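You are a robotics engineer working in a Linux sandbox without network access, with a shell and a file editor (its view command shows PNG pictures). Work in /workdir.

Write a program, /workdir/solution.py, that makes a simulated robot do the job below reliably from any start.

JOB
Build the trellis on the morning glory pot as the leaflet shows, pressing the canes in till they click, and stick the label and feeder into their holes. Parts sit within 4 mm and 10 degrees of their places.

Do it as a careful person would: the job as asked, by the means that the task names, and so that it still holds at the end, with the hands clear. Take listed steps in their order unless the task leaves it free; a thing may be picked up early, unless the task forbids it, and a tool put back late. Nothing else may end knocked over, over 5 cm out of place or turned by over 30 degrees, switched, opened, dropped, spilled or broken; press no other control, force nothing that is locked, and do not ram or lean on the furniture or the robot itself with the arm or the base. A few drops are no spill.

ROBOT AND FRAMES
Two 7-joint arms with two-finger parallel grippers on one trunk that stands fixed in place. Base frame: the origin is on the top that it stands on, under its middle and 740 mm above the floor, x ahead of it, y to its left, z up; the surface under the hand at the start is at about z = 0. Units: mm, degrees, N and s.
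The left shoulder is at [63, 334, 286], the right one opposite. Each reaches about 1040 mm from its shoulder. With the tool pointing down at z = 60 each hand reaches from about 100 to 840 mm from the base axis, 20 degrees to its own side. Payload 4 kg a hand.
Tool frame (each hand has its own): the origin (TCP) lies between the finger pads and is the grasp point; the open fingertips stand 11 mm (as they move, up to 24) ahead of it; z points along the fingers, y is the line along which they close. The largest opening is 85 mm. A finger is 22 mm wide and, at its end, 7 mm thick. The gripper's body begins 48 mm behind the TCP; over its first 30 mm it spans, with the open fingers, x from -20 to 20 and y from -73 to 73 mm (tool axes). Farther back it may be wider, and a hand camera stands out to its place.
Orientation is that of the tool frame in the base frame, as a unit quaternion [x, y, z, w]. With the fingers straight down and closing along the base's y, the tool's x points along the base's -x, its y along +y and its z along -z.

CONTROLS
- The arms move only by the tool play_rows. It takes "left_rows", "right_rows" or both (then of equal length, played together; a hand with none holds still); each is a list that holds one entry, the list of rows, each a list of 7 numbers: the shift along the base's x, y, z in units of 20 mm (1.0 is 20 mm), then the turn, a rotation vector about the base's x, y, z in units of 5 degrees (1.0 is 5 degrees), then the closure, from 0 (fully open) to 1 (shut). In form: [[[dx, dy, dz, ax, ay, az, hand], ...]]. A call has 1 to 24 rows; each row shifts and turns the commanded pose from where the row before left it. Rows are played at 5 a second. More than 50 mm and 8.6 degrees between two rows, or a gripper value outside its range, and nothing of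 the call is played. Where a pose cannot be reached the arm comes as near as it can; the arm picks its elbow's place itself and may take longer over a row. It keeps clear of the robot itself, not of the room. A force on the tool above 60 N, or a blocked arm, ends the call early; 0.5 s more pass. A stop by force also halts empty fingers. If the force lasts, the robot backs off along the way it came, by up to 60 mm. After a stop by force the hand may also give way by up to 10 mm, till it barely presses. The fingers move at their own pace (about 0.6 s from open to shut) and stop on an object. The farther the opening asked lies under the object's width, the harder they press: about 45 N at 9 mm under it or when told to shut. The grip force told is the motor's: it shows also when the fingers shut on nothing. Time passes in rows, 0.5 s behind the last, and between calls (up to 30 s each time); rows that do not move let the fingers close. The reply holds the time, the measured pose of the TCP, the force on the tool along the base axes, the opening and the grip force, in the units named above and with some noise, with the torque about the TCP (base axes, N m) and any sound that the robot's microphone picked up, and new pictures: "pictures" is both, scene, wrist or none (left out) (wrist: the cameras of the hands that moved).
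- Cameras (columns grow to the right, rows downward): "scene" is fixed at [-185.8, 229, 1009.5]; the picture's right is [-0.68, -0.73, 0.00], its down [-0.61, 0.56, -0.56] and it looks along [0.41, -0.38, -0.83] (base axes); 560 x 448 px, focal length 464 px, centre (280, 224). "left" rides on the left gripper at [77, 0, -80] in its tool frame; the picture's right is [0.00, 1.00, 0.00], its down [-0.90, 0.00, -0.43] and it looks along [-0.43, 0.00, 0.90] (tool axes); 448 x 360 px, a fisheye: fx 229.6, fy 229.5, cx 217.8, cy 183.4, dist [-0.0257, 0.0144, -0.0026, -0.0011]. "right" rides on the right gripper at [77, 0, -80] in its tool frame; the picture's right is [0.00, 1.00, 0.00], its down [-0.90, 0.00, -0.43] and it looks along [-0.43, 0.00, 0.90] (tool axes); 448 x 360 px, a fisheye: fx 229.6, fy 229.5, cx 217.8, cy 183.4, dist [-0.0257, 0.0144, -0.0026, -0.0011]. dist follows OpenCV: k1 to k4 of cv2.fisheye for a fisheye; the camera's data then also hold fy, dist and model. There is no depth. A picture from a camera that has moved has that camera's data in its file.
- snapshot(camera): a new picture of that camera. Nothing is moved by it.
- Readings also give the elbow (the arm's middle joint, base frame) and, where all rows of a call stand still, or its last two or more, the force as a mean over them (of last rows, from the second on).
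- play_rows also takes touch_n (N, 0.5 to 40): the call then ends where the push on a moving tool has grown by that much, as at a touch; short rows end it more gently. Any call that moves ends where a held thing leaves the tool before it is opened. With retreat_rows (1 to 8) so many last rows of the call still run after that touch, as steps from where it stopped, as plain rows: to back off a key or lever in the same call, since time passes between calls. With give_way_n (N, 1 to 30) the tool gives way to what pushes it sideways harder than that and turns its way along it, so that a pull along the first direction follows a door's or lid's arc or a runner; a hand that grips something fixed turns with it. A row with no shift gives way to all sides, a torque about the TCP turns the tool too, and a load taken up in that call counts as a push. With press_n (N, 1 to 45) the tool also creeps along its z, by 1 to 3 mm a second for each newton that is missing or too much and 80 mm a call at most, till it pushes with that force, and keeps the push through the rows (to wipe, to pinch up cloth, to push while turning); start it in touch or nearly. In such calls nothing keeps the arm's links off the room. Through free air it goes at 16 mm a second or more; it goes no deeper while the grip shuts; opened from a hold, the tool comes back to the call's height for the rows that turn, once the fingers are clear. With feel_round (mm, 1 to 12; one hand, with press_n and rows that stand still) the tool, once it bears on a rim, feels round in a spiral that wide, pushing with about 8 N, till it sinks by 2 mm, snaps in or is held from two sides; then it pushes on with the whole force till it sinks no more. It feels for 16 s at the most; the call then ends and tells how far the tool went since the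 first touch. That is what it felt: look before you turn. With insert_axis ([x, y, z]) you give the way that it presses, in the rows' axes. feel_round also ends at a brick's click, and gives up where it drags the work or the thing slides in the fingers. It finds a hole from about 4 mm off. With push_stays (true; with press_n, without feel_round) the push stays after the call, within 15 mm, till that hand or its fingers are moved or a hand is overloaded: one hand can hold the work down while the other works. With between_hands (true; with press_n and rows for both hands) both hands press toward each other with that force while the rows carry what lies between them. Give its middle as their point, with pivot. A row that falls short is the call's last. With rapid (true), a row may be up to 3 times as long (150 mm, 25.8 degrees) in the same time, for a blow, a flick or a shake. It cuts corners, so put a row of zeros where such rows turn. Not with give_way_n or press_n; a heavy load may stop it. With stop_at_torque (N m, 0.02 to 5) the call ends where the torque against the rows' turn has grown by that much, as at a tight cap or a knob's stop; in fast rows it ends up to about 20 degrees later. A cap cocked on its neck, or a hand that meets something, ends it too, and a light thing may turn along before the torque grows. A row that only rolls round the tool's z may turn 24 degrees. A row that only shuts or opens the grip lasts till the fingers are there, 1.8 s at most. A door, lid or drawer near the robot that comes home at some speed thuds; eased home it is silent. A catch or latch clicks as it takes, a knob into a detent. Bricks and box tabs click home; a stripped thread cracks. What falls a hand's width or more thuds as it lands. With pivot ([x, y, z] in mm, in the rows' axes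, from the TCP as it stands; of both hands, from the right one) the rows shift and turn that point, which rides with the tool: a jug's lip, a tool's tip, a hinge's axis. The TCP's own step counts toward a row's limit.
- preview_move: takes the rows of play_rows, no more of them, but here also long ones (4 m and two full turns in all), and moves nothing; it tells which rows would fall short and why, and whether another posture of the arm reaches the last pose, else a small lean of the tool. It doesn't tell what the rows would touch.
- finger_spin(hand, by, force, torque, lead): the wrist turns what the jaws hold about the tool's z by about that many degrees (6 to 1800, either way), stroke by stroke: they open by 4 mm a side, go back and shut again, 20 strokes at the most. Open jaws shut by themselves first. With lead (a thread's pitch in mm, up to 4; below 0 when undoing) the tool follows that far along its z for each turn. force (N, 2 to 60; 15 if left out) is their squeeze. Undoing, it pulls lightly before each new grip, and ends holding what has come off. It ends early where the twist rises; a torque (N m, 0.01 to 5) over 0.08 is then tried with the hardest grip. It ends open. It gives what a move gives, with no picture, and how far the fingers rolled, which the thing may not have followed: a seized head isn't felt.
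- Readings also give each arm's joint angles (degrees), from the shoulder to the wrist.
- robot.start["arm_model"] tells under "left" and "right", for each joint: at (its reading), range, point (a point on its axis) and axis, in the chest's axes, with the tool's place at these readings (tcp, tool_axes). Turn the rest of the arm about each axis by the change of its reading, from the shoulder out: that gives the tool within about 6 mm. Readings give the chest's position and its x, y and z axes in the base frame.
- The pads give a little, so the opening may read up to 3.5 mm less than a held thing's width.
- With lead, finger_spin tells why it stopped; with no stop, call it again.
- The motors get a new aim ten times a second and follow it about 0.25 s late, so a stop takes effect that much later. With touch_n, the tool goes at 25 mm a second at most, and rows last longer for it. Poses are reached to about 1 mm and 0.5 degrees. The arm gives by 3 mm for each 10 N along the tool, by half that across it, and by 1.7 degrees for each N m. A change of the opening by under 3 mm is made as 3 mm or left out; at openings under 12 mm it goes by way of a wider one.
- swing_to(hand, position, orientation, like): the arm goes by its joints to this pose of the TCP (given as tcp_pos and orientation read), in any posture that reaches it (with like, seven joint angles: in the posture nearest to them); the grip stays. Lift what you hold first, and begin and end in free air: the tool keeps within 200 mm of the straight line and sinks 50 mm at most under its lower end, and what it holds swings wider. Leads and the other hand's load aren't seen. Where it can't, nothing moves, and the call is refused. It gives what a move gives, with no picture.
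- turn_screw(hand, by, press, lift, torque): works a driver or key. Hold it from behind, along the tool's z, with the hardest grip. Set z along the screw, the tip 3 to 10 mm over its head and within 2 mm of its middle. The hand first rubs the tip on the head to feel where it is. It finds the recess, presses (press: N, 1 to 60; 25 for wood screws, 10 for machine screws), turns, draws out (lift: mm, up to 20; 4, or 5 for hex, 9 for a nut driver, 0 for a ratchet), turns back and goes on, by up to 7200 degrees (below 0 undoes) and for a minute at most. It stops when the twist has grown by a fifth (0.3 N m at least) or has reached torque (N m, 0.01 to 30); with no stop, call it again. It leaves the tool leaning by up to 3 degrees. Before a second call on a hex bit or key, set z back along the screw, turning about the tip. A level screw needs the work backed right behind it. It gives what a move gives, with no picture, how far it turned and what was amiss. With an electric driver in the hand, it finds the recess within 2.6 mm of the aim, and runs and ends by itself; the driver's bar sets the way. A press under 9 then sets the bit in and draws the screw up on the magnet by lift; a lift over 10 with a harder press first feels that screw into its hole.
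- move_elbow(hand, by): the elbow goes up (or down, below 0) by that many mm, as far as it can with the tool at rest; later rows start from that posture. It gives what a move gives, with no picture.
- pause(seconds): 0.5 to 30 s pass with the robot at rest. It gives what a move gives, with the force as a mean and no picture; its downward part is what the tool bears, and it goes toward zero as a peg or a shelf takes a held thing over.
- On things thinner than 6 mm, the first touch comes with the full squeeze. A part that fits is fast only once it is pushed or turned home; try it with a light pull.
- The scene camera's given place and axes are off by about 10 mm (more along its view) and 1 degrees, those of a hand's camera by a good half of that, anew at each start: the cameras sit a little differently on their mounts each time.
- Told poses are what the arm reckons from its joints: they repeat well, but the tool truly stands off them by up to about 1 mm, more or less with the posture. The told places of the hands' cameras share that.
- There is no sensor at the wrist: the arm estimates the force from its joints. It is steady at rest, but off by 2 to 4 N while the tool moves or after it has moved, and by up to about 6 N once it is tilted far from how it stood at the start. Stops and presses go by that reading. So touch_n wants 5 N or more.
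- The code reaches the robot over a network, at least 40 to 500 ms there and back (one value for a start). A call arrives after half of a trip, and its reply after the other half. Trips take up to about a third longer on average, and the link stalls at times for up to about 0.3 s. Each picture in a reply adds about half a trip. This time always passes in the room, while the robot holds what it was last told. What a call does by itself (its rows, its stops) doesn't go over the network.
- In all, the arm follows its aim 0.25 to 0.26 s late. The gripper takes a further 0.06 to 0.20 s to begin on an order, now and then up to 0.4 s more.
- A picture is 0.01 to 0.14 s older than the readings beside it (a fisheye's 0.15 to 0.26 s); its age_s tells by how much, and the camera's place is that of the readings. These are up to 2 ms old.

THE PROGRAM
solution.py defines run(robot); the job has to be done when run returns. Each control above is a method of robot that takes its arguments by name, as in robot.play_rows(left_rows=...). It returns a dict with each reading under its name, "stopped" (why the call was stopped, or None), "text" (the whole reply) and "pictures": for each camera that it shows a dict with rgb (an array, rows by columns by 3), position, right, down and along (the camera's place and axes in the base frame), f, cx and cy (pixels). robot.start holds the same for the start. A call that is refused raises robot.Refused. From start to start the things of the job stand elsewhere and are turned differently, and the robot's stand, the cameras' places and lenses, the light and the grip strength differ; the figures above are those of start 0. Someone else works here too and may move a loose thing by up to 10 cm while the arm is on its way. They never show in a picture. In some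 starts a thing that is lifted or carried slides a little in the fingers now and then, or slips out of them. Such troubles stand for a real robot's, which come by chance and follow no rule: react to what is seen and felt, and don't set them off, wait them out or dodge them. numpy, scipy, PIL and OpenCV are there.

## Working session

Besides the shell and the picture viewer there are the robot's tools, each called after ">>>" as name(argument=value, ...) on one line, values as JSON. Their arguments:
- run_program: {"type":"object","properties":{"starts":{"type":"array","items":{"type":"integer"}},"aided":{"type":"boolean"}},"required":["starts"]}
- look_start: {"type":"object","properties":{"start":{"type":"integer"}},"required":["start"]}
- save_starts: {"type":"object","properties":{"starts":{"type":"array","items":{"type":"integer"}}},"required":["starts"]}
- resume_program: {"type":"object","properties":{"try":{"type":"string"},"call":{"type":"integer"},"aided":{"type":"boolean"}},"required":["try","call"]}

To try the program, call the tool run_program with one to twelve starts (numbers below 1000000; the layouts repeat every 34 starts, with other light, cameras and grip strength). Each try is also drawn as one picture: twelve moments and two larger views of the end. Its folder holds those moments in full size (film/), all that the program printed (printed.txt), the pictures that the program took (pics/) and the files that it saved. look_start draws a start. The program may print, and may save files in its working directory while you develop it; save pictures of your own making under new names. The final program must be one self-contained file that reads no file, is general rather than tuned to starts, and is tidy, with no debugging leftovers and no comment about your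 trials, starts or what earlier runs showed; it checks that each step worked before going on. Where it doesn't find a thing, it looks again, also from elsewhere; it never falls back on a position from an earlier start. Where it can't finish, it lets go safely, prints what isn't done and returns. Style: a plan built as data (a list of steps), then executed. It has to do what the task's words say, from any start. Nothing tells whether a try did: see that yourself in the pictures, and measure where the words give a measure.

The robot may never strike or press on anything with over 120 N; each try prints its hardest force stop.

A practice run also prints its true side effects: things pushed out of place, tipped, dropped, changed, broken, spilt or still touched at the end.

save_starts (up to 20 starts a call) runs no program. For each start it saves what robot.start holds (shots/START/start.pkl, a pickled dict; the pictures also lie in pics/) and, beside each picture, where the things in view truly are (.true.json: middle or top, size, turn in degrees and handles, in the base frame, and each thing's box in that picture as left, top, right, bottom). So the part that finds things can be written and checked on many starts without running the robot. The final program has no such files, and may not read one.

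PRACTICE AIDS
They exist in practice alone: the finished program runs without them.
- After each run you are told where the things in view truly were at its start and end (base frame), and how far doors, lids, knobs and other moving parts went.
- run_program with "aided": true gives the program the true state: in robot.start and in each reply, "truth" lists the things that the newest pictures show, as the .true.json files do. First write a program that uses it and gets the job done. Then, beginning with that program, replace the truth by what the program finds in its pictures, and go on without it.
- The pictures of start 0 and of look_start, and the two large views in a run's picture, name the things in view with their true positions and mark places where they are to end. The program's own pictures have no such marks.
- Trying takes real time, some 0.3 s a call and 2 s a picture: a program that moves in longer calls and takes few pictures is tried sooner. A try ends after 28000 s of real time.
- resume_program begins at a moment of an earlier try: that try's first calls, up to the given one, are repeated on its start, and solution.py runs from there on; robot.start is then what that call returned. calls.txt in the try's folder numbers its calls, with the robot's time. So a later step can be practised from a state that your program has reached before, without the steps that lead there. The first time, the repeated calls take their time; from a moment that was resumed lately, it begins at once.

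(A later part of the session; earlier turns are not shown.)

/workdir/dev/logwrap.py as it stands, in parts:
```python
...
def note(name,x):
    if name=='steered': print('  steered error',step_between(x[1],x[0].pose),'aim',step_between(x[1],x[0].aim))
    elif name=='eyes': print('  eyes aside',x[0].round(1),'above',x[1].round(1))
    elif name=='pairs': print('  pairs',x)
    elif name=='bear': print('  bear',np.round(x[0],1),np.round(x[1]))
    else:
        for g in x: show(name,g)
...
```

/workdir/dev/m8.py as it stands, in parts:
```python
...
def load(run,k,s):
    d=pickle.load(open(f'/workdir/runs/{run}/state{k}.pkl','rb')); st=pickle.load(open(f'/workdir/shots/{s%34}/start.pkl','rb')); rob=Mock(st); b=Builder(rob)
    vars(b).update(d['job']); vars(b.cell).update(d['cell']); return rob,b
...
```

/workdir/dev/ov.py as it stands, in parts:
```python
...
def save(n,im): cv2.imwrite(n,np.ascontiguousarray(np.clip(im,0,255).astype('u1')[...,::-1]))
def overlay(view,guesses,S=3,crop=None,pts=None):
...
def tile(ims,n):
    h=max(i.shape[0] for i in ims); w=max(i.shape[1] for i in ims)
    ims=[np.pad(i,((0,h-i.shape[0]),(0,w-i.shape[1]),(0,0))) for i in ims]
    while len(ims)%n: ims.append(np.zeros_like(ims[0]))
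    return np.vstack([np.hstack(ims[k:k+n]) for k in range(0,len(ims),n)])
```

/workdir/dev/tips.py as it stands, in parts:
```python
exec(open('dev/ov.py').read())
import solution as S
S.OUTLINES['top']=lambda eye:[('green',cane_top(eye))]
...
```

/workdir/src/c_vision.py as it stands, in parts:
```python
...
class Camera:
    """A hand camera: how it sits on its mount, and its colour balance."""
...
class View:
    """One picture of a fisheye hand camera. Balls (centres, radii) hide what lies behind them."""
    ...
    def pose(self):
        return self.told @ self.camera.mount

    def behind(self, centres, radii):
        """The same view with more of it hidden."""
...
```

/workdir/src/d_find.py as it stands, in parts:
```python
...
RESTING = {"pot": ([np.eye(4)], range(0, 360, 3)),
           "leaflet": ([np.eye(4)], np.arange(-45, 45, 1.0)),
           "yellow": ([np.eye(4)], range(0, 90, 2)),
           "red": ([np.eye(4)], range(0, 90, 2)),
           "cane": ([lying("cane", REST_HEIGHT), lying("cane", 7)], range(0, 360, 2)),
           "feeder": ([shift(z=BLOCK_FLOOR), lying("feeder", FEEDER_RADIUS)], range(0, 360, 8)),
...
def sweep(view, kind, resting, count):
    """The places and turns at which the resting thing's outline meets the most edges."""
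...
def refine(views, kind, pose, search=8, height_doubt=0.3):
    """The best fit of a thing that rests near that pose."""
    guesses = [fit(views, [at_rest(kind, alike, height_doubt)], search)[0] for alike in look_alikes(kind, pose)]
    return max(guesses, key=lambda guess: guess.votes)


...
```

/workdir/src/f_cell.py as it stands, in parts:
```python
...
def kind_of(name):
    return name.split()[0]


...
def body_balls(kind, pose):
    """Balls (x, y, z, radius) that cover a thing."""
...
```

```bash
cd /workdir && awk '/^=== step 9/{p=1} p' runs/035_start12/printed.txt | cut -c1-230 | head -70
```

```text
=== step 9 at call 525: thread the red hoop on the tips
   #531 snap right
   #532 t1021.3 play_ r  p[534.3, -220.8, 169.6] F[-1.1, 0.1, 1.2] w26.0/0.1 
   #534 t1026.8 play_ r {'touch_n': 8.0} p[499.4, -145.2, 75.8] F[0.3, -0.3, 0.9] w26.0/0.1 
   #536 snap right
  fit210 refine red sup .97/.96 v226 moved [-0.27  0.12 -0.    0.07 -0.14  0.05] at [ 581.89 -190.87    6.27] err [0.89 1.13 0.27] yaw 68.5/-21.0 tilt 0.3/0
   #537 t1029.1 play_ r  p[499.5, -146.3, 60.8] F[0.2, 0.7, -0.3] w26.0/0.0 
   #538 t1031.3 play_ r {'touch_n': 8.0} p[499.3, -145.9, 25.8] F[1.5, 0.9, 0.9] w26.0/0.0 
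   #539 t1032.5 play_ r  p[499.3, -145.8, 26.0] F[1.6, 1.1, 1.1] w7.2/46.2 
   #540 t1034.3 play_ r  p[499.5, -145.8, 66.5] F[-0.8, 0.5, -0.6] w7.2/46.8 
   #541 t1035.8 play_ r  p[499.1, -146.1, 146.7] F[-0.7, -0.6, 1.3] w7.2/47.0 
   #545 t1046.7 play_ l  p[225.0, 616.0, 540.3] F[-0.4, -0.3, -0.5] w85.2/0.0 
   #548 snap left
   #552 snap left
   #554 snap right
  fit211 present pot sup .49/.47/.47 v294 moved [-0.07  0.22 -0.07 -0.    0.    0.27] at [404.83 140.3  105.93] err [-0.17  0.3  -0.07] yaw 0.2/-90.0 tilt 0.0/0
  fit212 measure tips sup .76/.75/.62 v261 moved [-0.47 -0.38 -0.28 -0.    0.    0.04] at [404.43 139.7  105.72] err [-0.57 -0.3  -0.28] yaw -0.1/-90.0 tilt 0.0/0
  fit212 measure red sup .95/.90/.83 v274 moved [-4.75  2.73 -0.28  0.02  0.32 -2.28] at [410.46 136.37 415.81] err [-0.54 -0.63 -0.19] yaw 177.6/88.0 tilt 0.5/0
   #555 t1061.0 play_ r  p[392.2, 48.2, 426.7] F[-0.4, -1.0, 0.5] w7.2/46.5 
   #556 t1062.5 play_ r  p[390.8, 49.2, 420.3] F[-0.4, -0.5, 0.5] w7.2/46.7 
   #557 t1063.3 play_ r  p[391.4, 48.0, 411.3] F[-0.3, -1.2, 0.2] w7.2/46.4 
   #558 t1064.2 play_ r  p[391.7, 49.3, 404.1] F[-0.1, 0.6, 0.1] w7.2/46.4 
   #560 snap left
   #562 snap right
  fit213 measure tips sup .83/.69 v169 moved [-0.64 -0.07 -0.39 -0.    0.    0.08] at [404.26 140.01 105.61] err [-0.74  0.01 -0.39] yaw -0.0/-90.0 tilt 0.0/0
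  fit213 measure red sup .94/.86 v167 moved [0.36 0.5  0.08 0.02 0.06 0.03] at [404.79 140.43 383.88] err [-0.21 -0.57 -0.12] yaw -179.9/90.0 tilt 0.1/0
   #563 t1067.6 play_ r  p[391.5, 48.6, 399.8] F[-0.7, 0.5, 1.0] w7.2/46.4 
   #564 t1068.4 play_ r  p[391.5, 48.5, 395.5] F[-0.8, -0.2, 0.0] w7.2/46.0 
   #565 t1069.2 play_ r  p[391.8, 48.8, 391.1] F[0.3, -2.3, 0.5] w7.2/46.3 
   #567 snap left
   #569 snap right
  fit214 measure tips sup .73/.66 v150 moved [-0.59 -0.5  -0.39 -0.   -0.   -0.04] at [404.31 139.58 105.61] err [-0.69 -0.42 -0.39] yaw -0.1/-90.0 tilt 0.0/0
  fit214 measure red sup .91/.84 v160 moved [ 0.75 -0.24 -0.67 -0.13 -0.01  0.04] at [404.33 140.25 370.92] err [-0.67  0.25 -0.08] yaw -179.9/90.0 tilt 0.1/0
   #570 t1072.6 play_ r  p[390.5, 48.3, 389.5] F[0.7, -1.4, -0.2] w7.2/46.1 
   #571 t1073.4 play_ r  p[391.7, 48.7, 389.7] F[1.1, -1.7, -0.1] w7.2/46.8 
   #572 t1074.4 play_ r  p[392.0, 47.9, 388.8] F[0.2, -0.2, -0.2] w7.2/46.1 
   #573 t1076.2 play_ r {'touch_n': 8.0} p[391.9, 48.6, 380.5] F[0.4, -0.9, 3.9] w7.2/46.2 
   #575 snap left
   #577 snap right
  fit215 measure tips sup .70/.55 v137 moved [-0.49  0.79 -6.99 -0.   -0.    0.21] at [404.42 140.87  99.01] err [-0.58  0.87 -6.99] yaw 0.1/-90.0 tilt 0.0/0
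  fit215 measure red sup .94/.88 v164 moved [ 0.19  0.64  5.13 -0.98 -0.46 -0.03] at [404.27 140.06 364.31] err [-0.73  0.06  4.31] yaw -179.9/90.0 tilt 1.2/1
  eyes aside [0.7 0.7 0.7 0.7] above [3.7 4.1 6.9 6.5]
thread the red hoop on the tips: the red hoop's eyes are not over the tips
--- trouble577
   #580 t1081.9 play_ r  p[391.1, 48.0, 380.0] F[1.0, 1.0, -4.0] w7.2/46.3 
  MOVED yellow hoop [405.0, 140.0, 226.0] -179.0 -> [401.0, 135.0, 228.0] 179.0 2
  MOVED plant label [363.0, 161.0, 115.0] -89.0 -> [362.0, 158.0, 116.0] -90.0 2
  MOVED plant feeder [383.0, 106.0, 126.0] -171.0 -> [378.0, 100.0, 127.0] -172.0 2
  MOVED morning glory pot [405.0, 140.0, 106.0] -90.0 -> [404.0, 137.0, 107.0] -91.0 2
   #581 t1084.7 play_ r {'touch_n': 8.0} p[390.7, 47.9, 435.4] F[1.1, 1.8, -2.9] w8.8/46.3 
  MOVED yellow hoop [401.0, 135.0, 228.0] 179.0 -> [404.0, 137.0, 227.0] 179.0 1
   #585 t1093.0 play_ l  p[224.8, 616.0, 539.7] F[-1.1, -1.2, 1.3] w85.2/0.1 
   #588 snap left
   #592 snap left
   #594 snap right
  fit216 present pot sup .54/.54/.42 v305 moved [-0.55 -1.79  0.14  0.   -0.   -0.94] at [404.35 138.29 106.14] err [-0.65  0.29  0.14] yaw -1.0/-91.0 tilt 0.0/1
  fit252 measure tips sup .74/.57/.50 v222 moved [-2.3  -2.38 -0.35 -0.   -0.   -0.28] at [402.   135.95 105.65] err [-3.   -2.05 -0.35] yaw -1.3/-91.0 tilt 0.0/1
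  fit252 measure red sup .32/.27/.27 v90 moved [  0.82   0.42 -12.33   3.23  -0.87   0.14] at [404.88 139.78 394.93] err [ 0.88  1.78 11.93] yaw 179.8/91.0 tilt 5.9/14
thread the red hoop on the tips: the red can't be made out in the hand
--- trouble594
   #600 t1117.7 play_ l  p[225.1, 615.7, 539.8] F[-1.2, -0.6, 0.9] w85.2/0.1 
   #603 snap left
   #607 snap left
   #609 snap right
  fit261 present pot sup .56/.53/.43 v309 moved [-0.25 -0.79  0.36  0.   -0.   -0.37] at [404.08 137.5  106.36] err [ 0.08  0.5  -0.64] yaw -1.4/-91.0 tilt 0.0/1
  fit295 measure tips sup .77/.63/.48 v229 moved [-3.01 -2.54  0.1  -0.   -0.   -0.29] at [401.   135.04 106.1 ] err [-3.   -1.96 -0.9 ] yaw -1.7/-91.0 tilt 0.0/1
  fit295 measure red sup .28/.27/.24 v84 moved [  0.46   0.97 -12.51   4.02  -3.56  -1.2 ] at [404.64 137.69 395.35] err [ 1.64  0.69 12.35] yaw 177.6/90.0 tilt 5.9/14
thread the red hoop on the tips: the red can't be made out in the hand
--- trouble609
   #615 t1141.9 play_ l  p[225.1, 616.0, 540.0] F[-1.4, -0.4, 0.7] w85.2/0.1 
```

```bash
cd /workdir && awk '/^=== step 2/{p=1} /^=== step 3/{p=0} p' runs/035_start7/printed.txt | cut -c1-230 | head -50; echo; awk '/^=== step 8/{p=1} /^=== step 9/{p=0} p' runs/035_start0/printed.txt | cut -c1-200 | grep -v "^  bear" | head -30
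```

```text
=== step 2 at call 93: stick the feeder into its hole
   #103 snap right
   #104 t207.8 play_ r  p[598.7, -269.6, 174.7] F[1.6, 2.3, 0.5] w42.0/0.0 
   #106 t213.4 play_ r {'touch_n': 8.0} p[605.2, -281.6, 162.2] F[-0.3, 1.3, 1.1] w42.0/0.1 
   #108 snap right
  fit6 refine feeder sup 1/1 v84 moved [-0.55  1.23  0.09  0.68  0.38  0.  ] at [ 605.45 -280.68   63.25] err [-1.55  0.32  1.25] yaw -56.0/-104.0 tilt 1.6/2
   #109 t215.8 play_ r  p[604.2, -282.1, 147.5] F[1.1, 1.3, 2.0] w42.0/0.1 
   #110 t217.8 play_ r {'touch_n': 8.0} p[604.7, -282.0, 112.3] F[1.5, 1.4, 3.0] w42.0/0.0 
   #111 t219.5 play_ r  p[604.8, -282.0, 112.5] F[1.6, 1.4, 3.1] w22.8/57.9 
   #112 t221.6 play_ r  p[604.8, -281.7, 152.7] F[-0.2, 1.8, -0.2] w0.0/46.4 ['stopped in row 6 (right hand): the held thing left the tool; the commanded pose is now the measured one']
stick the feeder into its hole: stopped in row 6 (right hand): the held thing left the tool; the commanded pose is now the measured one
--- trouble112
   #115 t225.1 play_ r  p[604.7, -281.7, 152.5] F[-0.2, 1.8, -0.3] w42.3/0.0 
   #116 t225.9 play_ r  p[604.9, -281.8, 156.9] F[0.0, 1.1, -0.1] w42.3/0.1 
   #117 t229.7 play_ r {'touch_n': 8.0} p[604.5, -281.9, 233.4] F[-1.2, 3.2, -1.7] w42.3/0.1 
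   #123 snap right
   #126 snap right
   #127 t252.3 play_ r  p[602.0, -268.3, 174.6] F[-0.5, 0.3, -0.3] w42.3/0.1 
   #129 t258.0 play_ r {'touch_n': 8.0} p[602.8, -283.1, 163.7] F[-0.7, 0.1, 1.2] w42.3/0.1 
   #131 snap right
  fit7 refine feeder sup .93/.79 v72 moved [-0.29  1.27  0.1   1.02  0.56  0.  ] at [ 603.97 -282.51   63.92] err [-1.03 -0.51  1.92] yaw -56.0/-93.0 tilt 2.4/4
   #132 t260.3 play_ r  p[602.9, -284.9, 148.8] F[-2.0, 0.9, 0.5] w42.3/0.0 
   #133 t262.6 play_ r {'touch_n': 8.0} p[602.9, -284.6, 113.4] F[-0.6, 2.3, 0.0] w42.3/0.1 
   #134 t263.8 play_ r  p[602.9, -284.6, 113.3] F[-0.5, 2.3, 0.0] w22.5/57.5 
   #135 t265.8 play_ r  p[603.0, -284.3, 153.9] F[-0.7, 2.5, -0.4] w22.5/57.9 
   #136 t267.2 play_ r  p[602.4, -284.6, 233.8] F[0.9, 2.6, -0.4] w22.5/57.6 
   #139 t273.7 play_ r {'touch_n': 8.0} p[380.4, -246.1, 223.8] F[2.9, 2.1, 1.4] w22.5/57.8 
   #140 t274.5 play_ l  p[225.0, 616.2, 540.2] F[2.2, 0.2, -4.0] w85.2/0.1 
   #145 snap left
   #150 snap left
   #152 snap right
  fit8 present pot sup .87/.82/.81 v601 moved [ 0.44  0.27  0.03  0.   -0.    0.04] at [ 404.88 -209.28  106.03] err [-0.12  0.72  0.03] yaw -0.1/-90.0 tilt 0.0/0
  fit10 measure pot sup .87/.83/.81 v602 moved [ 0.    0.01  0.04  0.   -0.   -0.01] at [ 404.88 -209.27  106.04] err [-0.12  0.73  0.04] yaw -0.1/-90.0 tilt 0.0/0
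  fit10 measure feeder sup .76/.75/.69 v123 moved [ 1.92 -2.75 -1.17 -2.3  -1.11  0.  ] at [ 382.17 -245.06  173.5 ] err [0.17 0.94 0.5 ] yaw -90.5/-125.0 tilt 1.4/2
   #153 t306.4 play_ r  p[379.9, -245.5, 219.4] F[2.8, 0.7, 0.8] w22.5/57.8 
   #154 t307.2 play_ r  p[380.0, -245.7, 216.9] F[2.2, 0.7, 1.0] w22.5/57.6 
   #155 t308.1 play_ r  p[380.7, -245.5, 213.6] F[2.1, 0.8, 1.3] w22.5/57.7 
   #156 t308.9 play_ r  p[380.1, -244.9, 211.6] F[0.6, 0.6, 1.5] w22.5/57.4 
   #158 t312.7 play_ r {'touch_n': 8.0} p[379.6, -245.1, 196.8] F[0.8, 0.5, -0.2] w22.5/57.6 
   #159 t314.7 play_ r {'touch_n': 8.0} p[379.9, -245.1, 177.6] F[0.6, 0.7, 1.2] w22.5/58.3 ['stopped in row 5 (right hand): the force on the tool changed by as much as was asked; the commanded pose now l']
   #160 t315.9 play_ r  p[380.0, -245.1, 177.6] F[-0.3, 0.5, 5.7] w22.5/58.0 
   #161 t317.1 play_ r  p[380.2, -245.0, 177.6] F[-1.3, 0.2, 10.6] w22.5/57.4 
   #162 t318.3 play_ r  p[380.4, -244.9, 177.7] F[-1.9, 0.1, 15.3] w22.5/58.0 
   #163 t319.2 play_ r  p[380.0, -245.2, 177.7] F[0.6, 0.5, 1.4] w22.5/57.4 
   #164 t320.2 play_ r  p[380.0, -245.1, 177.7] F[0.7, 0.5, 1.0] w33.9/0.0 
   #165 t322.0 play_ r  p[381.2, -244.6, 247.6] F[0.7, 0.5, 0.2] w33.9/0.0 
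   #167 snap left
  fit11 seated feeder sup 1 v35 moved [-0.53  0.01  0.25  1.12 -0.36 -0.  ] at [ 379.73 -244.36  126.73] err [-2.27  1.64  0.73] yaw -90.1/-125.0 tilt 1.2/0

=== step 8 at call 476: push the yellow hoop down to the collars
  pairs [(20, [30, 15]), (52, [0, 15]), (53, [30, 30]), (57, [45, 45])]
   #479 t1126.2 play_ l  p[133.8, -163.4, 395.7] F[2.2, -2.5, 0.0] w40.0/0.0 
   #491 t1162.2 play_ r  p[225.1, -615.8, 539.8] F[-1.9, 0.8, 0.1] w40.0/0.1 
   #493 t1167.5 play_ l {'touch_n': 8.0} p[307.2, -115.1, 382.6] F[3.5, 2.4, 1.0] w40.0/0.0 
   #494 t1169.6 play_ r {'touch_n': 8.0} p[305.1, -294.0, 382.4] F[-0.5, 2.3, 4.1] w40.0/0.0 
   #502 t1181.4 play_ l  p[309.0, -114.2, 352.0] F[4.3, 2.4, -0.1] w41.2/0.1 ['stopped in row 2 (left hand): the held thing left the tool; the commanded pose is now the measured one']
push the yellow hoop down to the collars: stopped in row 2 (left hand): the held thing left the tool; the commanded pose is now the measured one
--- trouble502
   #504 t1184.1 play_ l  p[309.0, -114.4, 356.6] F[2.0, -1.4, -0.4] w41.2/0.0 
   #505 t1187.5 play_ l {'touch_n': 8.0} p[309.2, -114.6, 413.0] F[1.2, 0.3, -1.2] w41.2/0.0 
   #507 t1190.1 play_ r  p[304.8, -293.7, 354.3] F[-0.3, -0.8, -0.1] w40.0/0.0 
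   #508 t1193.5 play_ r {'touch_n': 8.0} p[304.6, -293.8, 411.6] F[-1.4, -1.2, 0.2] w40.0/0.0 
  pairs [(10, [30, 15]), (49, [30, 30]), (50, [45, 45]), (58, [0, 15])]
   #510 t1198.2 play_ l  p[309.1, -114.8, 412.8] F[1.3, 0.1, -1.2] w41.2/0.0 
   #512 t1200.7 play_ r  p[225.2, -615.4, 540.1] F[-3.8, 1.9, 1.8] w40.0/0.2 
   #514 t1205.3 play_ l {'touch_n': 8.0} p[306.9, -115.3, 383.3] F[1.2, 0.3, 2.4] w41.2/0.0 
   #515 t1207.5 play_ r {'touch_n': 8.0} p[304.7, -293.6, 382.9] F[-1.9, -0.2, 2.0] w40.0/0.1 
   #547 snap right
  fit36 seated yellow sup .70 v100 moved [-1.28 -1.28 -0.94 -0.25 -0.04  1.22] at [ 304.68 -209.14  226.06] err [-1.32  0.86  0.06] yaw 0.3/-180.0 tilt 0.3/0
```

```bash
cd /workdir && awk '/^=== step 1 /{p=1} /^=== step 2/{p=0} p' runs/035_start15/printed.txt | cut -c1-210 | head -70; echo; awk '/^=== step 1 /{p=1} /^=== step 2/{p=0} p' runs/035_start2/printed.txt | cut -c1-200 | head -24
```

```text
=== step 1 at call 38: stick the label into its slot
   #43 snap left
   #44 t110.1 play_ l  p[568.8, 44.4, 158.8] F[-1.3, 1.1, -1.1] w23.2/0.1 
   #47 t125.5 play_ l {'touch_n': 8.0} p[604.9, 63.4, 145.9] F[-0.2, 0.8, -0.5] w23.2/0.0 
   #49 snap left
  fit2 refine label sup .95/.94 v105 moved [-0.4  -0.04  0.05  0.1  -0.01  0.41] at [604.3   56.25  50.44] err [ 1.3   0.25 -0.56] yaw -2.7/-93.0 tilt 0.3/0
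   #50 t128.5 play_ l  p[605.1, 62.9, 131.6] F[1.3, 1.5, -1.0] w23.2/0.1 
   #51 t130.9 play_ l {'touch_n': 8.0} p[604.3, 62.6, 96.0] F[-0.4, 2.2, -1.1] w23.2/0.1 
   #52 t132.2 play_ l  p[604.4, 62.8, 96.2] F[-0.5, 2.0, -1.2] w3.2/45.6 
   #53 t134.2 play_ l  p[604.7, 63.7, 136.7] F[0.7, 1.7, -2.0] w3.2/45.4 
   #54 t135.8 play_ l  p[603.8, 62.6, 216.3] F[0.5, 3.0, 0.1] w3.2/45.0 
   #58 t145.1 play_ l {'touch_n': 8.0} p[365.2, 117.3, 212.2] F[0.1, 1.2, 6.5] w3.2/45.9 
stick the label into its slot: the label touches too early
--- trouble58
   #60 t147.4 play_ l  p[364.7, 116.9, 212.1] F[1.0, 0.9, -1.7] w3.2/45.7 
   #61 t149.4 play_ l {'touch_n': 8.0} p[364.4, 117.5, 241.1] F[0.5, 0.5, -2.5] w3.2/45.4 
   #64 t154.2 play_ l {'touch_n': 8.0} p[364.0, 117.0, 212.2] F[0.5, 1.4, 1.1] w3.2/45.4 ['stopped in row 7 (left hand): the force on the tool changed by as much as was asked; the commanded pose now li']
stick the label into its slot: the label touches too early
--- trouble64
   #66 t156.5 play_ l  p[364.0, 117.2, 216.5] F[0.1, 1.4, 0.1] w3.2/45.7 
   #67 t158.3 play_ l {'touch_n': 8.0} p[364.7, 117.5, 241.2] F[0.0, 2.0, -0.5] w3.2/45.5 
   #70 t162.8 play_ l {'touch_n': 8.0} p[364.6, 117.5, 208.4] F[-0.1, 2.9, 1.3] w3.2/45.7 
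   #71 t163.8 play_ r  p[389.8, -329.6, 540.0] F[-2.2, 0.4, -1.4] w85.2/0.0 
   #75 snap right
   #80 snap right
   #82 snap left
  fit3 present pot sup .89/.84/.81 v580 moved [-1.29 -0.61 -0.06  0.    0.   -0.27] at [405.12  90.02 105.94] err [ 0.12  0.02 -0.06] yaw -0.5/-90.0 tilt 0.0/0
  fit42 measure pot sup .89/.84/.80 v580 moved [ 0.03  0.04 -0.04  0.    0.   -0.01] at [405.15  90.06 105.96] err [ 0.15  0.06 -0.04] yaw -0.5/-90.0 tilt 0.0/0
  fit42 measure label sup .87/.59/.53 v128 moved [ -1.27 -15.62 -13.74 -12.12   1.1    0.09] at [364.34 110.56 141.06] err [0.34 0.56 0.06] yaw -0.0/-90.0 tilt 1.0/1
stick the label into its slot: the label has slid in the fingers, or the pot has shifted
--- trouble82
   #84 t195.9 play_ l  p[364.6, 117.6, 212.6] F[-0.5, 2.4, -0.5] w3.2/46.2 
   #85 t197.9 play_ l {'touch_n': 8.0} p[364.5, 117.6, 241.5] F[-0.8, 2.1, -1.9] w3.2/45.9 
   #90 t207.4 play_ l {'touch_n': 8.0} p[362.8, 117.4, 229.5] F[0.7, 2.4, -0.6] w3.2/45.8 
   #91 t208.4 play_ r  p[389.8, -329.9, 539.5] F[-2.7, 1.9, -1.4] w85.2/0.0 
   #95 snap right
   #99 snap right
   #101 snap left
  fit48 present pot sup .92/.91/.85 v628 moved [-0.09 -0.06 -0.17  0.    0.   -0.03] at [405.03  89.96 105.83] err [ 0.03 -0.04 -0.17] yaw -0.5/-90.0 tilt 0.0/0
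  fit49 measure pot sup .92/.91/.86 v629 moved [ 0.02 -0.01 -0.24  0.    0.   -0.03] at [405.05  89.94 105.76] err [ 0.05 -0.06 -0.24] yaw -0.5/-90.0 tilt 0.0/0
  fit49 measure label sup .98/.79/.75 v160 moved [ 0.48 -0.08  0.96 -0.22 -0.64 -0.07] at [363.57 110.77 163.24] err [-0.43  0.77  1.24] yaw -0.5/-91.0 tilt 0.6/1
   #102 t237.9 play_ l  p[362.9, 117.3, 222.4] F[0.4, 2.0, -0.4] w3.2/45.9 
   #103 t238.9 play_ l  p[363.5, 116.0, 220.5] F[-0.3, 2.1, -0.1] w3.2/46.2 
   #104 t239.9 play_ l  p[362.9, 117.5, 217.9] F[0.3, 2.4, -0.1] w3.2/45.6 
   #105 t240.9 play_ l  p[363.2, 116.3, 215.0] F[-0.2, 2.7, -1.0] w3.2/45.7 
   #107 t245.0 play_ l {'touch_n': 8.0} p[363.3, 117.1, 201.5] F[-1.2, 2.6, -0.9] w3.2/45.9 
   #108 t247.1 play_ l {'touch_n': 8.0} p[364.1, 116.1, 182.2] F[-0.8, 1.2, 1.4] w3.2/45.8 ['stopped in row 5 (left hand): the force on the tool changed by as much as was asked; the commanded pose now li']
   #109 t248.5 play_ l  p[363.4, 117.1, 182.2] F[-0.8, 1.9, 4.7] w3.2/45.1 
   #110 t249.9 play_ l  p[364.5, 116.9, 182.3] F[-0.9, 2.1, 9.5] w3.2/45.9 
   #111 t251.3 play_ l  p[365.4, 116.9, 182.2] F[-0.9, 2.8, 13.6] w3.2/45.6 
   #112 t252.2 play_ l  p[363.4, 116.9, 182.2] F[0.1, 1.0, -0.1] w3.2/45.6 
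   #113 t253.6 play_ l  p[363.5, 116.9, 182.1] F[0.0, 1.3, -0.3] w14.8/0.1 
   #114 t255.4 play_ l  p[363.2, 151.2, 243.5] F[0.2, 1.8, -1.4] w14.8/0.0 
   #116 snap right
  fit50 seated label sup 1 v45 moved [-0.17  0.41  1.21  0.86 -1.35 -0.16] at [361.98 110.06 116.19] err [-0.02  0.06  1.19] yaw -0.7/-91.0 tilt 1.6/0

=== step 1 at call 41: stick the label into its slot
   #45 snap right
stick the label into its slot: no hand can both pick and fit the label
--- trouble45
   #51 snap right
   #54 t145.1 play_ l  p[225.2, 615.8, 540.0] F[-0.4, -1.2, -1.0] w22.8/0.1 
   #59 t159.0 play_ l {'touch_n': 8.0} p[365.4, -43.4, 143.8] F[-0.9, -0.9, 1.4] w22.8/0.1 
   #61 snap left
  fit2 refine label sup .85/.00 v45 moved [-0.45  6.32 -0.   -0.03  0.05  0.57] at [367.59 -40.22  50.28] err [-157.41  308.78   -0.72] yaw 153.5/-70.0 tilt 0.1/0
stick the label into its slot: the label is not as it was seen
--- trouble61
   #63 t164.1 play_ l  p[365.3, -43.3, 148.2] F[-1.0, -0.9, 0.2] w22.8/0.1 
   #64 t168.0 play_ l {'touch_n': 8.0} p[365.6, -43.6, 213.8] F[-1.4, -1.0, 0.2] w22.8/0.1 
   #74 snap right
   #77 snap right
   #83 snap left
   #86 snap left
   #92 snap right
   #95 t243.7 play_ l  p[224.9, 615.7, 539.7] F[-1.8, -1.2, 0.7] w22.8/0.1 
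   #100 t259.7 play_ l {'touch_n': 8.0} p[523.1, -342.1, 146.5] F[-0.1, -0.1, -2.0] w22.8/0.0 
   #102 snap left
  fit3 refine label sup .92/.89 v96 moved [-1.23 -0.16  0.05 -0.21  0.49 -1.89] at [ 525.17 -348.59   50.27] err [ 0.17  0.41 -0.73] yaw 19.3/-70.0 tilt 0.2/0
   #103 t263.5 play_ l  p[523.3, -341.6, 131.2] F[-0.4, -0.1, -1.7] w22.8/0.0 
   #104 t266.2 play_ l {'touch_n': 8.0} p[523.2, -341.7, 96.8] F[-0.7, -1.3, -2.0] w22.8/0.1 
```

```bash
cd /workdir && cat dev/m8.py dev/ov.py; cat > dev/x_a.py <<'E'
import pickle,numpy as np,cv2
np.set_printoptions(precision=1,suppress=True,linewidth=200)
for f in('state1','trouble45','trouble61'):
    d=pickle.load(open(f'runs/035_start2/{f}.pkl','rb'))
    print(f,{k:v[:3,3] for k,v in d['cell']['things'].items()}, d['cell']['things']['label'][:3,2])
L=pickle.load(open('runs/035_start2/log.pkl','rb'))['log']
ims=[p['rgb'] for n,c,p,t in L if n in(45,51,61,74,77,83)]
cv2.imwrite('v/a.png',np.vstack([np.hstack(ims[:3]),np.hstack(ims[3:6])])[...,::-1])
print([(a['name'],a['centre']) for a in L[0][3]])
E
python3 dev/x_a.py
```

```text
from mock import *
import traceback
def load(run,k,s):
    d=pickle.load(open(f'/workdir/runs/{run}/state{k}.pkl','rb')); st=pickle.load(open(f'/workdir/shots/{s%34}/start.pkl','rb')); rob=Mock(st); b=Builder(rob)
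    vars(b).update(d['job']); vars(b.cell).update(d['cell']); return rob,b
S.fit=fake_fit; S.note=lambda *a:None
if __name__=='__main__':
    rob,b=load('034_start8',7,8); c=b.cell; rob.thick=6
    for h in c.hands: c.park(h)
    c.things['yellow']=shift(259.2,-93.1)@turn(Z,24); seat=PLAN[7].arguments[1]
    h,g=b.reach_over('yellow',seat); print(h.name,h.pose[:3,3],h.joints, c.things['pot'][:3,3])
    # as in the run
    best=min((g for _,g in HOOP_GRASPS),key=lambda g:np.linalg.norm((c.things['yellow']@g)[:3,3]-[211.3,-12.5,25.6])); print((c.things['yellow']@g)[:3,3])
    h.open_to(0); h.load,h.grasp='yellow',g
    sp=c.space(h); print('clear',sp.clearance(h.joints[None]))
    cen,rad=h.arm.balls(h.joints[None],sp.hand_balls); gp=sp.gaps(cen)[0]-rad; i=np.argsort(gp)[:5]; print(i,gp[i],cen[0][i])
    try: b.present(h,seat); print('ok')
    except Trouble as e: traceback.print_exc()
    H=HANDLING['yellow']; opts=fitting_options('yellow',c.things['pot']@seat,g); rk=c.work_space(h,H.release,'yellow',True).rank(opts,h.joints,2)
    print(len(rk),[(round(a),int(w)) for a,w,_ in rk[:10]]); print([np.array(sp.clearance(q[None])).ravel() for _,_,q in rk[:6]])
    q=h.joints[None]
    for lv in range(8):
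        t=h.arm.chain(q)[0]; t[:,:3,3]+=25*Z-15*t[:,:3,2]; q=h.arm.follow(q,t)[0]; print(lv,np.array(sp.clearance(q)).ravel(),Arm.slack(q))
    print(c.things.keys())
import sys,pickle,json,time; sys.path.insert(0,'/workdir')
from solution import *
np.set_printoptions(precision=2,suppress=True,linewidth=220)
def six(p): return step_between(np.eye(4),p)
def save(n,im): cv2.imwrite(n,np.ascontiguousarray(np.clip(im,0,255).astype('u1')[...,::-1]))
def overlay(view,guesses,S=3,crop=None,pts=None):
    im=cv2.resize(np.clip(view.rgb,0,255).astype('u1'),None,fx=S,fy=S,interpolation=cv2.INTER_CUBIC)
    allp=[]
    for g in guesses:
        for ch,P,px,nn in edges_in_view(view,g):
            off,w=find_edges(view,ch,px,nn,1.5)
            for p,o,ww in zip(px,off,w):
                q=(p+.5)*S-.5; allp.append(q); cv2.circle(im,tuple(int(round(a*16)) for a in q),20,(255,255,0) if ww>.3 and abs(o)<1.1 else (255,0,0),-1,cv2.LINE_AA,4)
    if pts is not None:
        for p in view.project(pts):
            q=(p+.5)*S-.5; allp.append(q); cv2.circle(im,tuple(int(round(a*16)) for a in q),24,(0,255,255),-1,cv2.LINE_AA,4)
    if crop and allp:
        a=np.array(allp); c=(a.min(0)+a.max(0))/2; w,h=crop
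        x=int(np.clip(c[0]-w/2,0,im.shape[1]-w)); y=int(np.clip(c[1]-h/2,0,im.shape[0]-h)); im=im[y:y+h,x:x+w]
    return im
def tile(ims,n):
    h=max(i.shape[0] for i in ims); w=max(i.shape[1] for i in ims)
    ims=[np.pad(i,((0,h-i.shape[0]),(0,w-i.shape[1]),(0,0))) for i in ims]
    while len(ims)%n: ims.append(np.zeros_like(ims[0]))
    return np.vstack([np.hstack(ims[k:k+n]) for k in range(0,len(ims),n)])
state1 {'pot': array([ 404.3, -210. ,    0. ]), 'leaflet': array([546.7, 151.1,  -0.1]), 'label': array([ 526.6, -347.9,    6. ]), 'feeder': array([ 546.6, -407. ,    5.9]), 'yellow': array([ 311. , -466.5,   -1.2]), 'red': array([ 550.5, -609.9,   -0. ]), 'holder': array([ 536.6, -377.4,    6. ])} [-0. -0.  1.]
trouble45 {'pot': array([ 404.3, -210. ,    0. ]), 'leaflet': array([546.7, 151.1,  -0.1]), 'label': array([  84.4, -371.9,    6. ]), 'feeder': array([ 545.5, -406.6,    7.1]), 'yellow': array([ 311. , -466.5,   -1.2]), 'red': array([ 550.5, -609.9,   -0. ]), 'holder': array([ 536.6, -377.4,    6. ])} [0. 0. 1.]
trouble61 {'pot': array([ 404.3, -210. ,    0. ]), 'leaflet': array([546.7, 151.1,  -0.1]), 'label': array([370.1, -34.4,   5.8]), 'feeder': array([ 545.5, -406.6,    7.1]), 'yellow': array([ 311. , -466.5,   -1.2]), 'red': array([ 550.5, -609.9,   -0. ]), 'holder': array([ 536.6, -377.4,    6. ])} [ 0. -0.  1.]
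[('yellow hoop', [312.0, -466.0, 6.0]), ('red hoop', [550.0, -610.0, 6.0]), ('plant label', [525.0, -349.0, 51.0]), ('plant feeder', [546.0, -408.0, 62.0]), ('green cane', [151.0, 81.0, 17.0]), ('green cane', [192.0, 76.0, 17.0]), ('green cane', [236.0, 71.0, 17.0]), ('green cane', [280.0, 65.0, 17.0]), ('morning glory pot', [405.0, -210.0, 106.0]), ('label block', [535.0, -378.0, 18.0]), ('cane rest', [215.0, 71.0, 8.0]), ('trellis leaflet', [547.0, 151.0, 133.0])]
```

View /workdir/v/a.png

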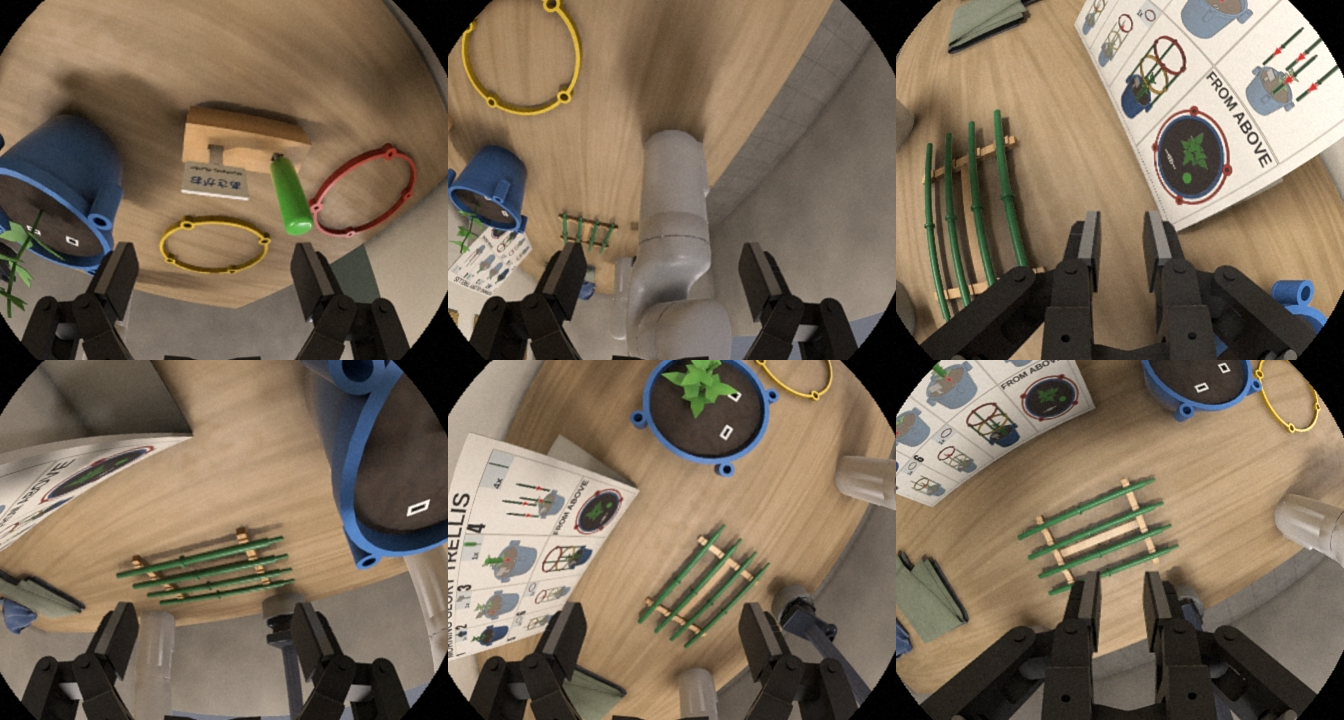

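```bash
cd /workdir && export OMP_NUM_THREADS=1 OPENBLAS_NUM_THREADS=1 && cat > dev/lv.py <<'E'
from ov import *
def views_of(run):
    D=pickle.load(open(f'/workdir/runs/{run}/log.pkl','rb')); out={}
    for n,c,p,t in D['log']:
        if n in D['balls']:
            balls,mount,gain=D['balls'][n]; cam=Camera(); cam.mount,cam.gain=mount,gain; cam.calibrated=not np.allclose(mount,np.eye(4))
            out[n]=(lambda p=p,cam=cam,balls=balls:View(p,cam,balls),t,c)
    return out
def past(view,things,names=('leaflet','pot')):
    b=np.vstack([body_balls(kind_of(n),things[n]) for n in names if n in things]); return view.behind(b[:,:3],b[:,3])
E
cat > dev/x_b.py <<'E'
from lv import *
V=views_of('035_start2'); th=pickle.load(open('/workdir/runs/035_start2/state1.pkl','rb'))['cell']['things']
ims=[]
for n in(45,51):
    v=past(V[n][0](),th); gs=[]
    for r in RESTING['label'][0]:
        for p in sweep(v,'label',r,4):
            g=refine([v],'label',p,2,1); print(n,g.pose[:3,3],round(g.support,2),g.votes); gs+=[g] if g.support>.7 else []
    g=refine([v],'label',th['label'],4,1); print('true',g.pose[:3,3],g.support,g.votes)
    ims.append(overlay(v,gs+[g],2))
save('/workdir/v/a.png',tile(ims,2))
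E
cd dev && python3 x_b.py
```

```text
Traceback (most recent call last):
  File "/workdir/dev/x_b.py", line 5, in <module>
    v=past(V[n][0](),th); gs=[]
           ~~~~~~~^^
  File "/workdir/dev/lv.py", line 7, in <lambda>
    out[n]=(lambda p=p,cam=cam,balls=balls:View(p,cam,balls),t,c)
                                           ~~~~^^^^^^^^^^^^^
  File "/workdir/solution.py", line 1646, in _view
    balls=list(balls); _vi(s,picture,camera,balls); ROB.balls[ROB.n]=(balls,camera.mount.copy(),camera.gain.copy())
                                                    ^^^^^^^^^
AttributeError: 'NoneType' object has no attribute 'balls'
```

View /workdir/v/a.png

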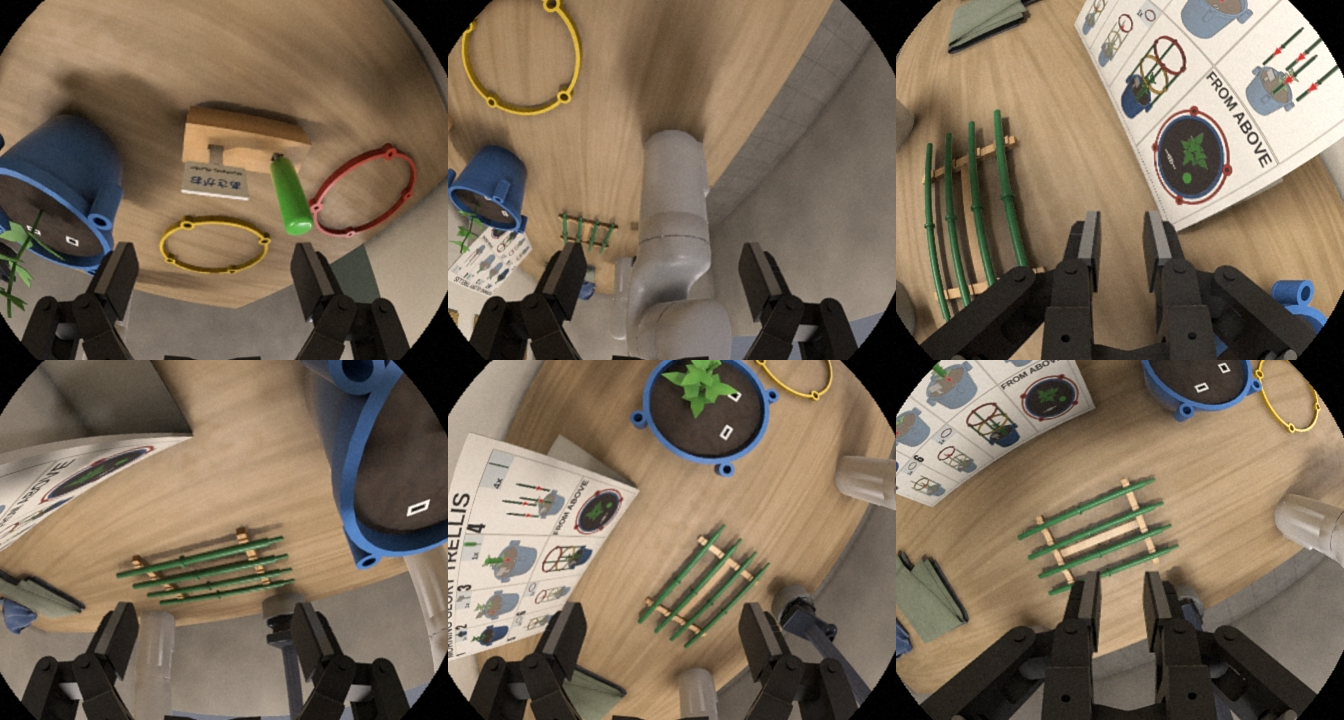

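```bash
cd /workdir && export OMP_NUM_THREADS=1 OPENBLAS_NUM_THREADS=1 && cat dev/build.sh; cat dev/mock.py; cat > dev/plain.sh <<'E'
#!/bin/sh
cd /workdir && cat src/a_head.py src/b_arm.py src/c_vision.py src/d_find.py src/e_hand.py src/f_cell.py src/g_job.py > dev/lib.py && printf '\ndef note(*a): pass\n' >> dev/lib.py
E
chmod +x dev/plain.sh; dev/plain.sh; sed -i 's/^from solution import \*/from lib import */; s/^import solution as S/import lib as S/' dev/ov.py dev/mock.py; grep -n "solution" dev/*.py | head; cd dev && python3 x_b.py
```

```text
#!/bin/bash
cd /workdir; cat src/a_head.py src/b_arm.py src/c_vision.py $(ls src/d_*.py 2>/dev/null) src/e_hand.py src/f_cell.py "$@" > solution.py; python3 -m py_compile solution.py && echo built
import sys; sys.path.insert(0,'/workdir')
import pickle,json,time,numpy as np, solution as S
from solution import *
np.set_printoptions(precision=1,suppress=True,linewidth=200)
class Mock:
    Refused=RuntimeError
    def __init__(s,st):
        s.start=st; s.r={k:v for k,v in st.items() if k!='pictures'}; s.n=0; s.swings=0
        s.H={n:Hand(None,n,dict(s.r)) for n in('left','right')}; s.pose={n:s.H[n].pose for n in s.H}; s.cell=None; s.minslack=99
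    def out(s): s.n+=1; return dict(s.r,stopped=None,text='heard: snap')
    def set(s,h,q,p):
        s.pose[h]=p; s.r[h+'_joint angles']=list(q); s.r[h+'_tcp_pos']=list(p[:3,3]); s.r[h+'_orientation']=list(Rotation.from_matrix(p[:3,:3]).as_quat())
    def swing_to(s,hand,position,orientation,like):
        s.swings+=1; s.set(hand,like,frame(position,Rotation.from_quat(orientation).as_matrix())); return s.out()
    def play_rows(s,**k):
        for h in ('left','right'):
            if h+'_rows' not in k: continue
            q=np.array([s.r[h+'_joint angles']]); p=s.pose[h]
            for row in k[h+'_rows'][0]:
                st=np.array(row[:6])*[20,20,20,5,5,5]; assert np.linalg.norm(st[:3])<50 and np.linalg.norm(st[3:])<8.6,st
                p=frame(p[:3,3]+st[:3],nudge(st)[:3,:3]@p[:3,:3]); q,left=s.H[h].arm.follow(q,p[None],4)
                s.minslack=min(s.minslack,Arm.slack(q)[0]); w=85*(1-row[6])
            s.set(h,q[0],p); s.r[h+'_grip_width']=w if w>1 else s.thick; s.r[h+'_contact_force']=[0,0,0]
        return s.out()
    def pause(s,seconds): return s.out()
    def snapshot(s,camera):
        c=s.pose[camera]@CAMERA_IN_TOOL; pic=dict(s.start['pictures'][camera],position=c[:3,3],right=c[:3,0],down=c[:3,1],along=c[:3,2]); return dict(s.out(),pictures={camera:pic})
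def truth(s):
    T=json.load(open(f'/workdir/shots/{s}/truth.json')); t=lambda n:[a for a in T if a['name']==n]; th={}
    a=t('morning glory pot')[0]; th['pot']=[shift(*a['centre'][:2])@turn(Z,a['yaw']+90)]
    for n in('yellow','red'): a=t(n+' hoop')[0]; th[n]=[shift(*a['centre'][:2])@turn(Z,a['yaw'])]
    for n in('label','feeder'): a=t('plant '+n)[0]; th[n]=[shift(*a['centre'][:2],6)@turn(Z,a['yaw']+90)]
    a=t('trellis leaflet')[0]; th['leaflet']=[shift(*a['centre'][:2])@turn(Z,a['yaw']+90)]
    th['cane']=[shift(*a['centre'][:2])@turn(Z,(a['yaw']+90)%180-90+90)@lying('cane',16.5) for a in t('green cane')]
    return th
def fake_fit(views,guesses,*a,**k):
    for g in guesses: g.shares,g.votes=[1],100
    return guesses
def play(s,verbose=True):
    st=pickle.load(open(f'/workdir/shots/{s}/start.pkl','rb')); th=truth(s); rob=Mock(st); b=Builder(rob); cell=b.cell
    S.fit=fake_fit; S.find=lambda views,kind,fallen=False: th[kind][(len(cell.seats)-2)%len(th[kind]) if kind=='cane' else 0]
    info=[]; lr=Cell.look_round; cg=Builder.reach_over
    def look_round(self,hand,target,*a,**k):
        V=lr(self,hand,target,*a,**k); W=[v.pose[:3,3]-target for v in V]
        info.append(f"{max(min(a,180-a) for a in [angle_between(u,w) for u in W for w in W]):.0f}/{max(map(np.linalg.norm,W))/10:.0f}"); return V
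    def choose(self,name,seat):
        h,g=cg(self,name,seat); k=[i for i,x in enumerate(HANDLING[kind_of(name)].grasps[h.span]) if x[1] is g][0]; info.append(f'{name[0]}{name[-1]}:{h.name[0].upper()}{k}'); return h,g
    S.note=lambda n,x: info.append(f'P{len(x)}{x[:1]}'.replace(' ','')) if n=='pairs' else None
    Cell.look_round=look_round; Builder.reach_over=choose; t0=time.time()
    try:
        for step in PLAN:
            if step.arguments: rob.thick=list(HANDLING[kind_of(step.arguments[0])].grasps)[0]
            step.action(b,*step.arguments)
        res='OK'
    except Trouble as e:
        import traceback; res=f"FAIL {step.title}: {e} @"+">".join(f.name for f in traceback.extract_tb(e.__traceback__)[1:])
    Cell.look_round=lr; Builder.reach_over=cg
    print(s,res,f'calls {rob.n} sw {rob.swings} slack {rob.minslack:.0f} {time.time()-t0:.0f}s',' '.join(info) if verbose else '',flush=True)
if __name__=='__main__':
    for s in map(int,sys.argv[1:]): play(s)
dev/mock.py:2:import pickle,json,time,numpy as np, solution as S
dev/t_find2.py:3:import solution as S
dev/tips.py:2:import solution as S
45 [ 523.83 -348.6     5.63] 0.7 37
45 [  56.42 -375.79    6.  ] 0.5 22
45 [  84.4  -371.92    6.  ] 0.81 35
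45 [ 416.89 -890.97    6.  ] 0.11 6
45 [ 244.9  -524.6     1.43] 0.3 22
45 [ 594.12 -519.52    1.6 ] 0.24 18
45 [ 221.75 -447.16    1.49] 0.26 19
45 [ 409.22 -428.82    1.46] 0.15 11
true [ 523.87 -348.54    5.6 ] 0.6981132075471698 37
51 [370.09 -34.35   5.79] 0.83 44
51 [-158.47    6.85    6.07] 0.15 8
51 [-86.37  21.05   6.26] 0.11 6
51 [357.72 -64.49   5.85] 0.75 40
51 [   4.46 -127.86    1.52] 0.35 26
51 [ 388.25 -410.32    1.53] 0.27 20
51 [212.99 -32.22   1.47] 0.27 20
51 [-112.    -85.08    1.47] 0.28 21
true [ 526.63 -347.87    6.01] 0.0 0
```

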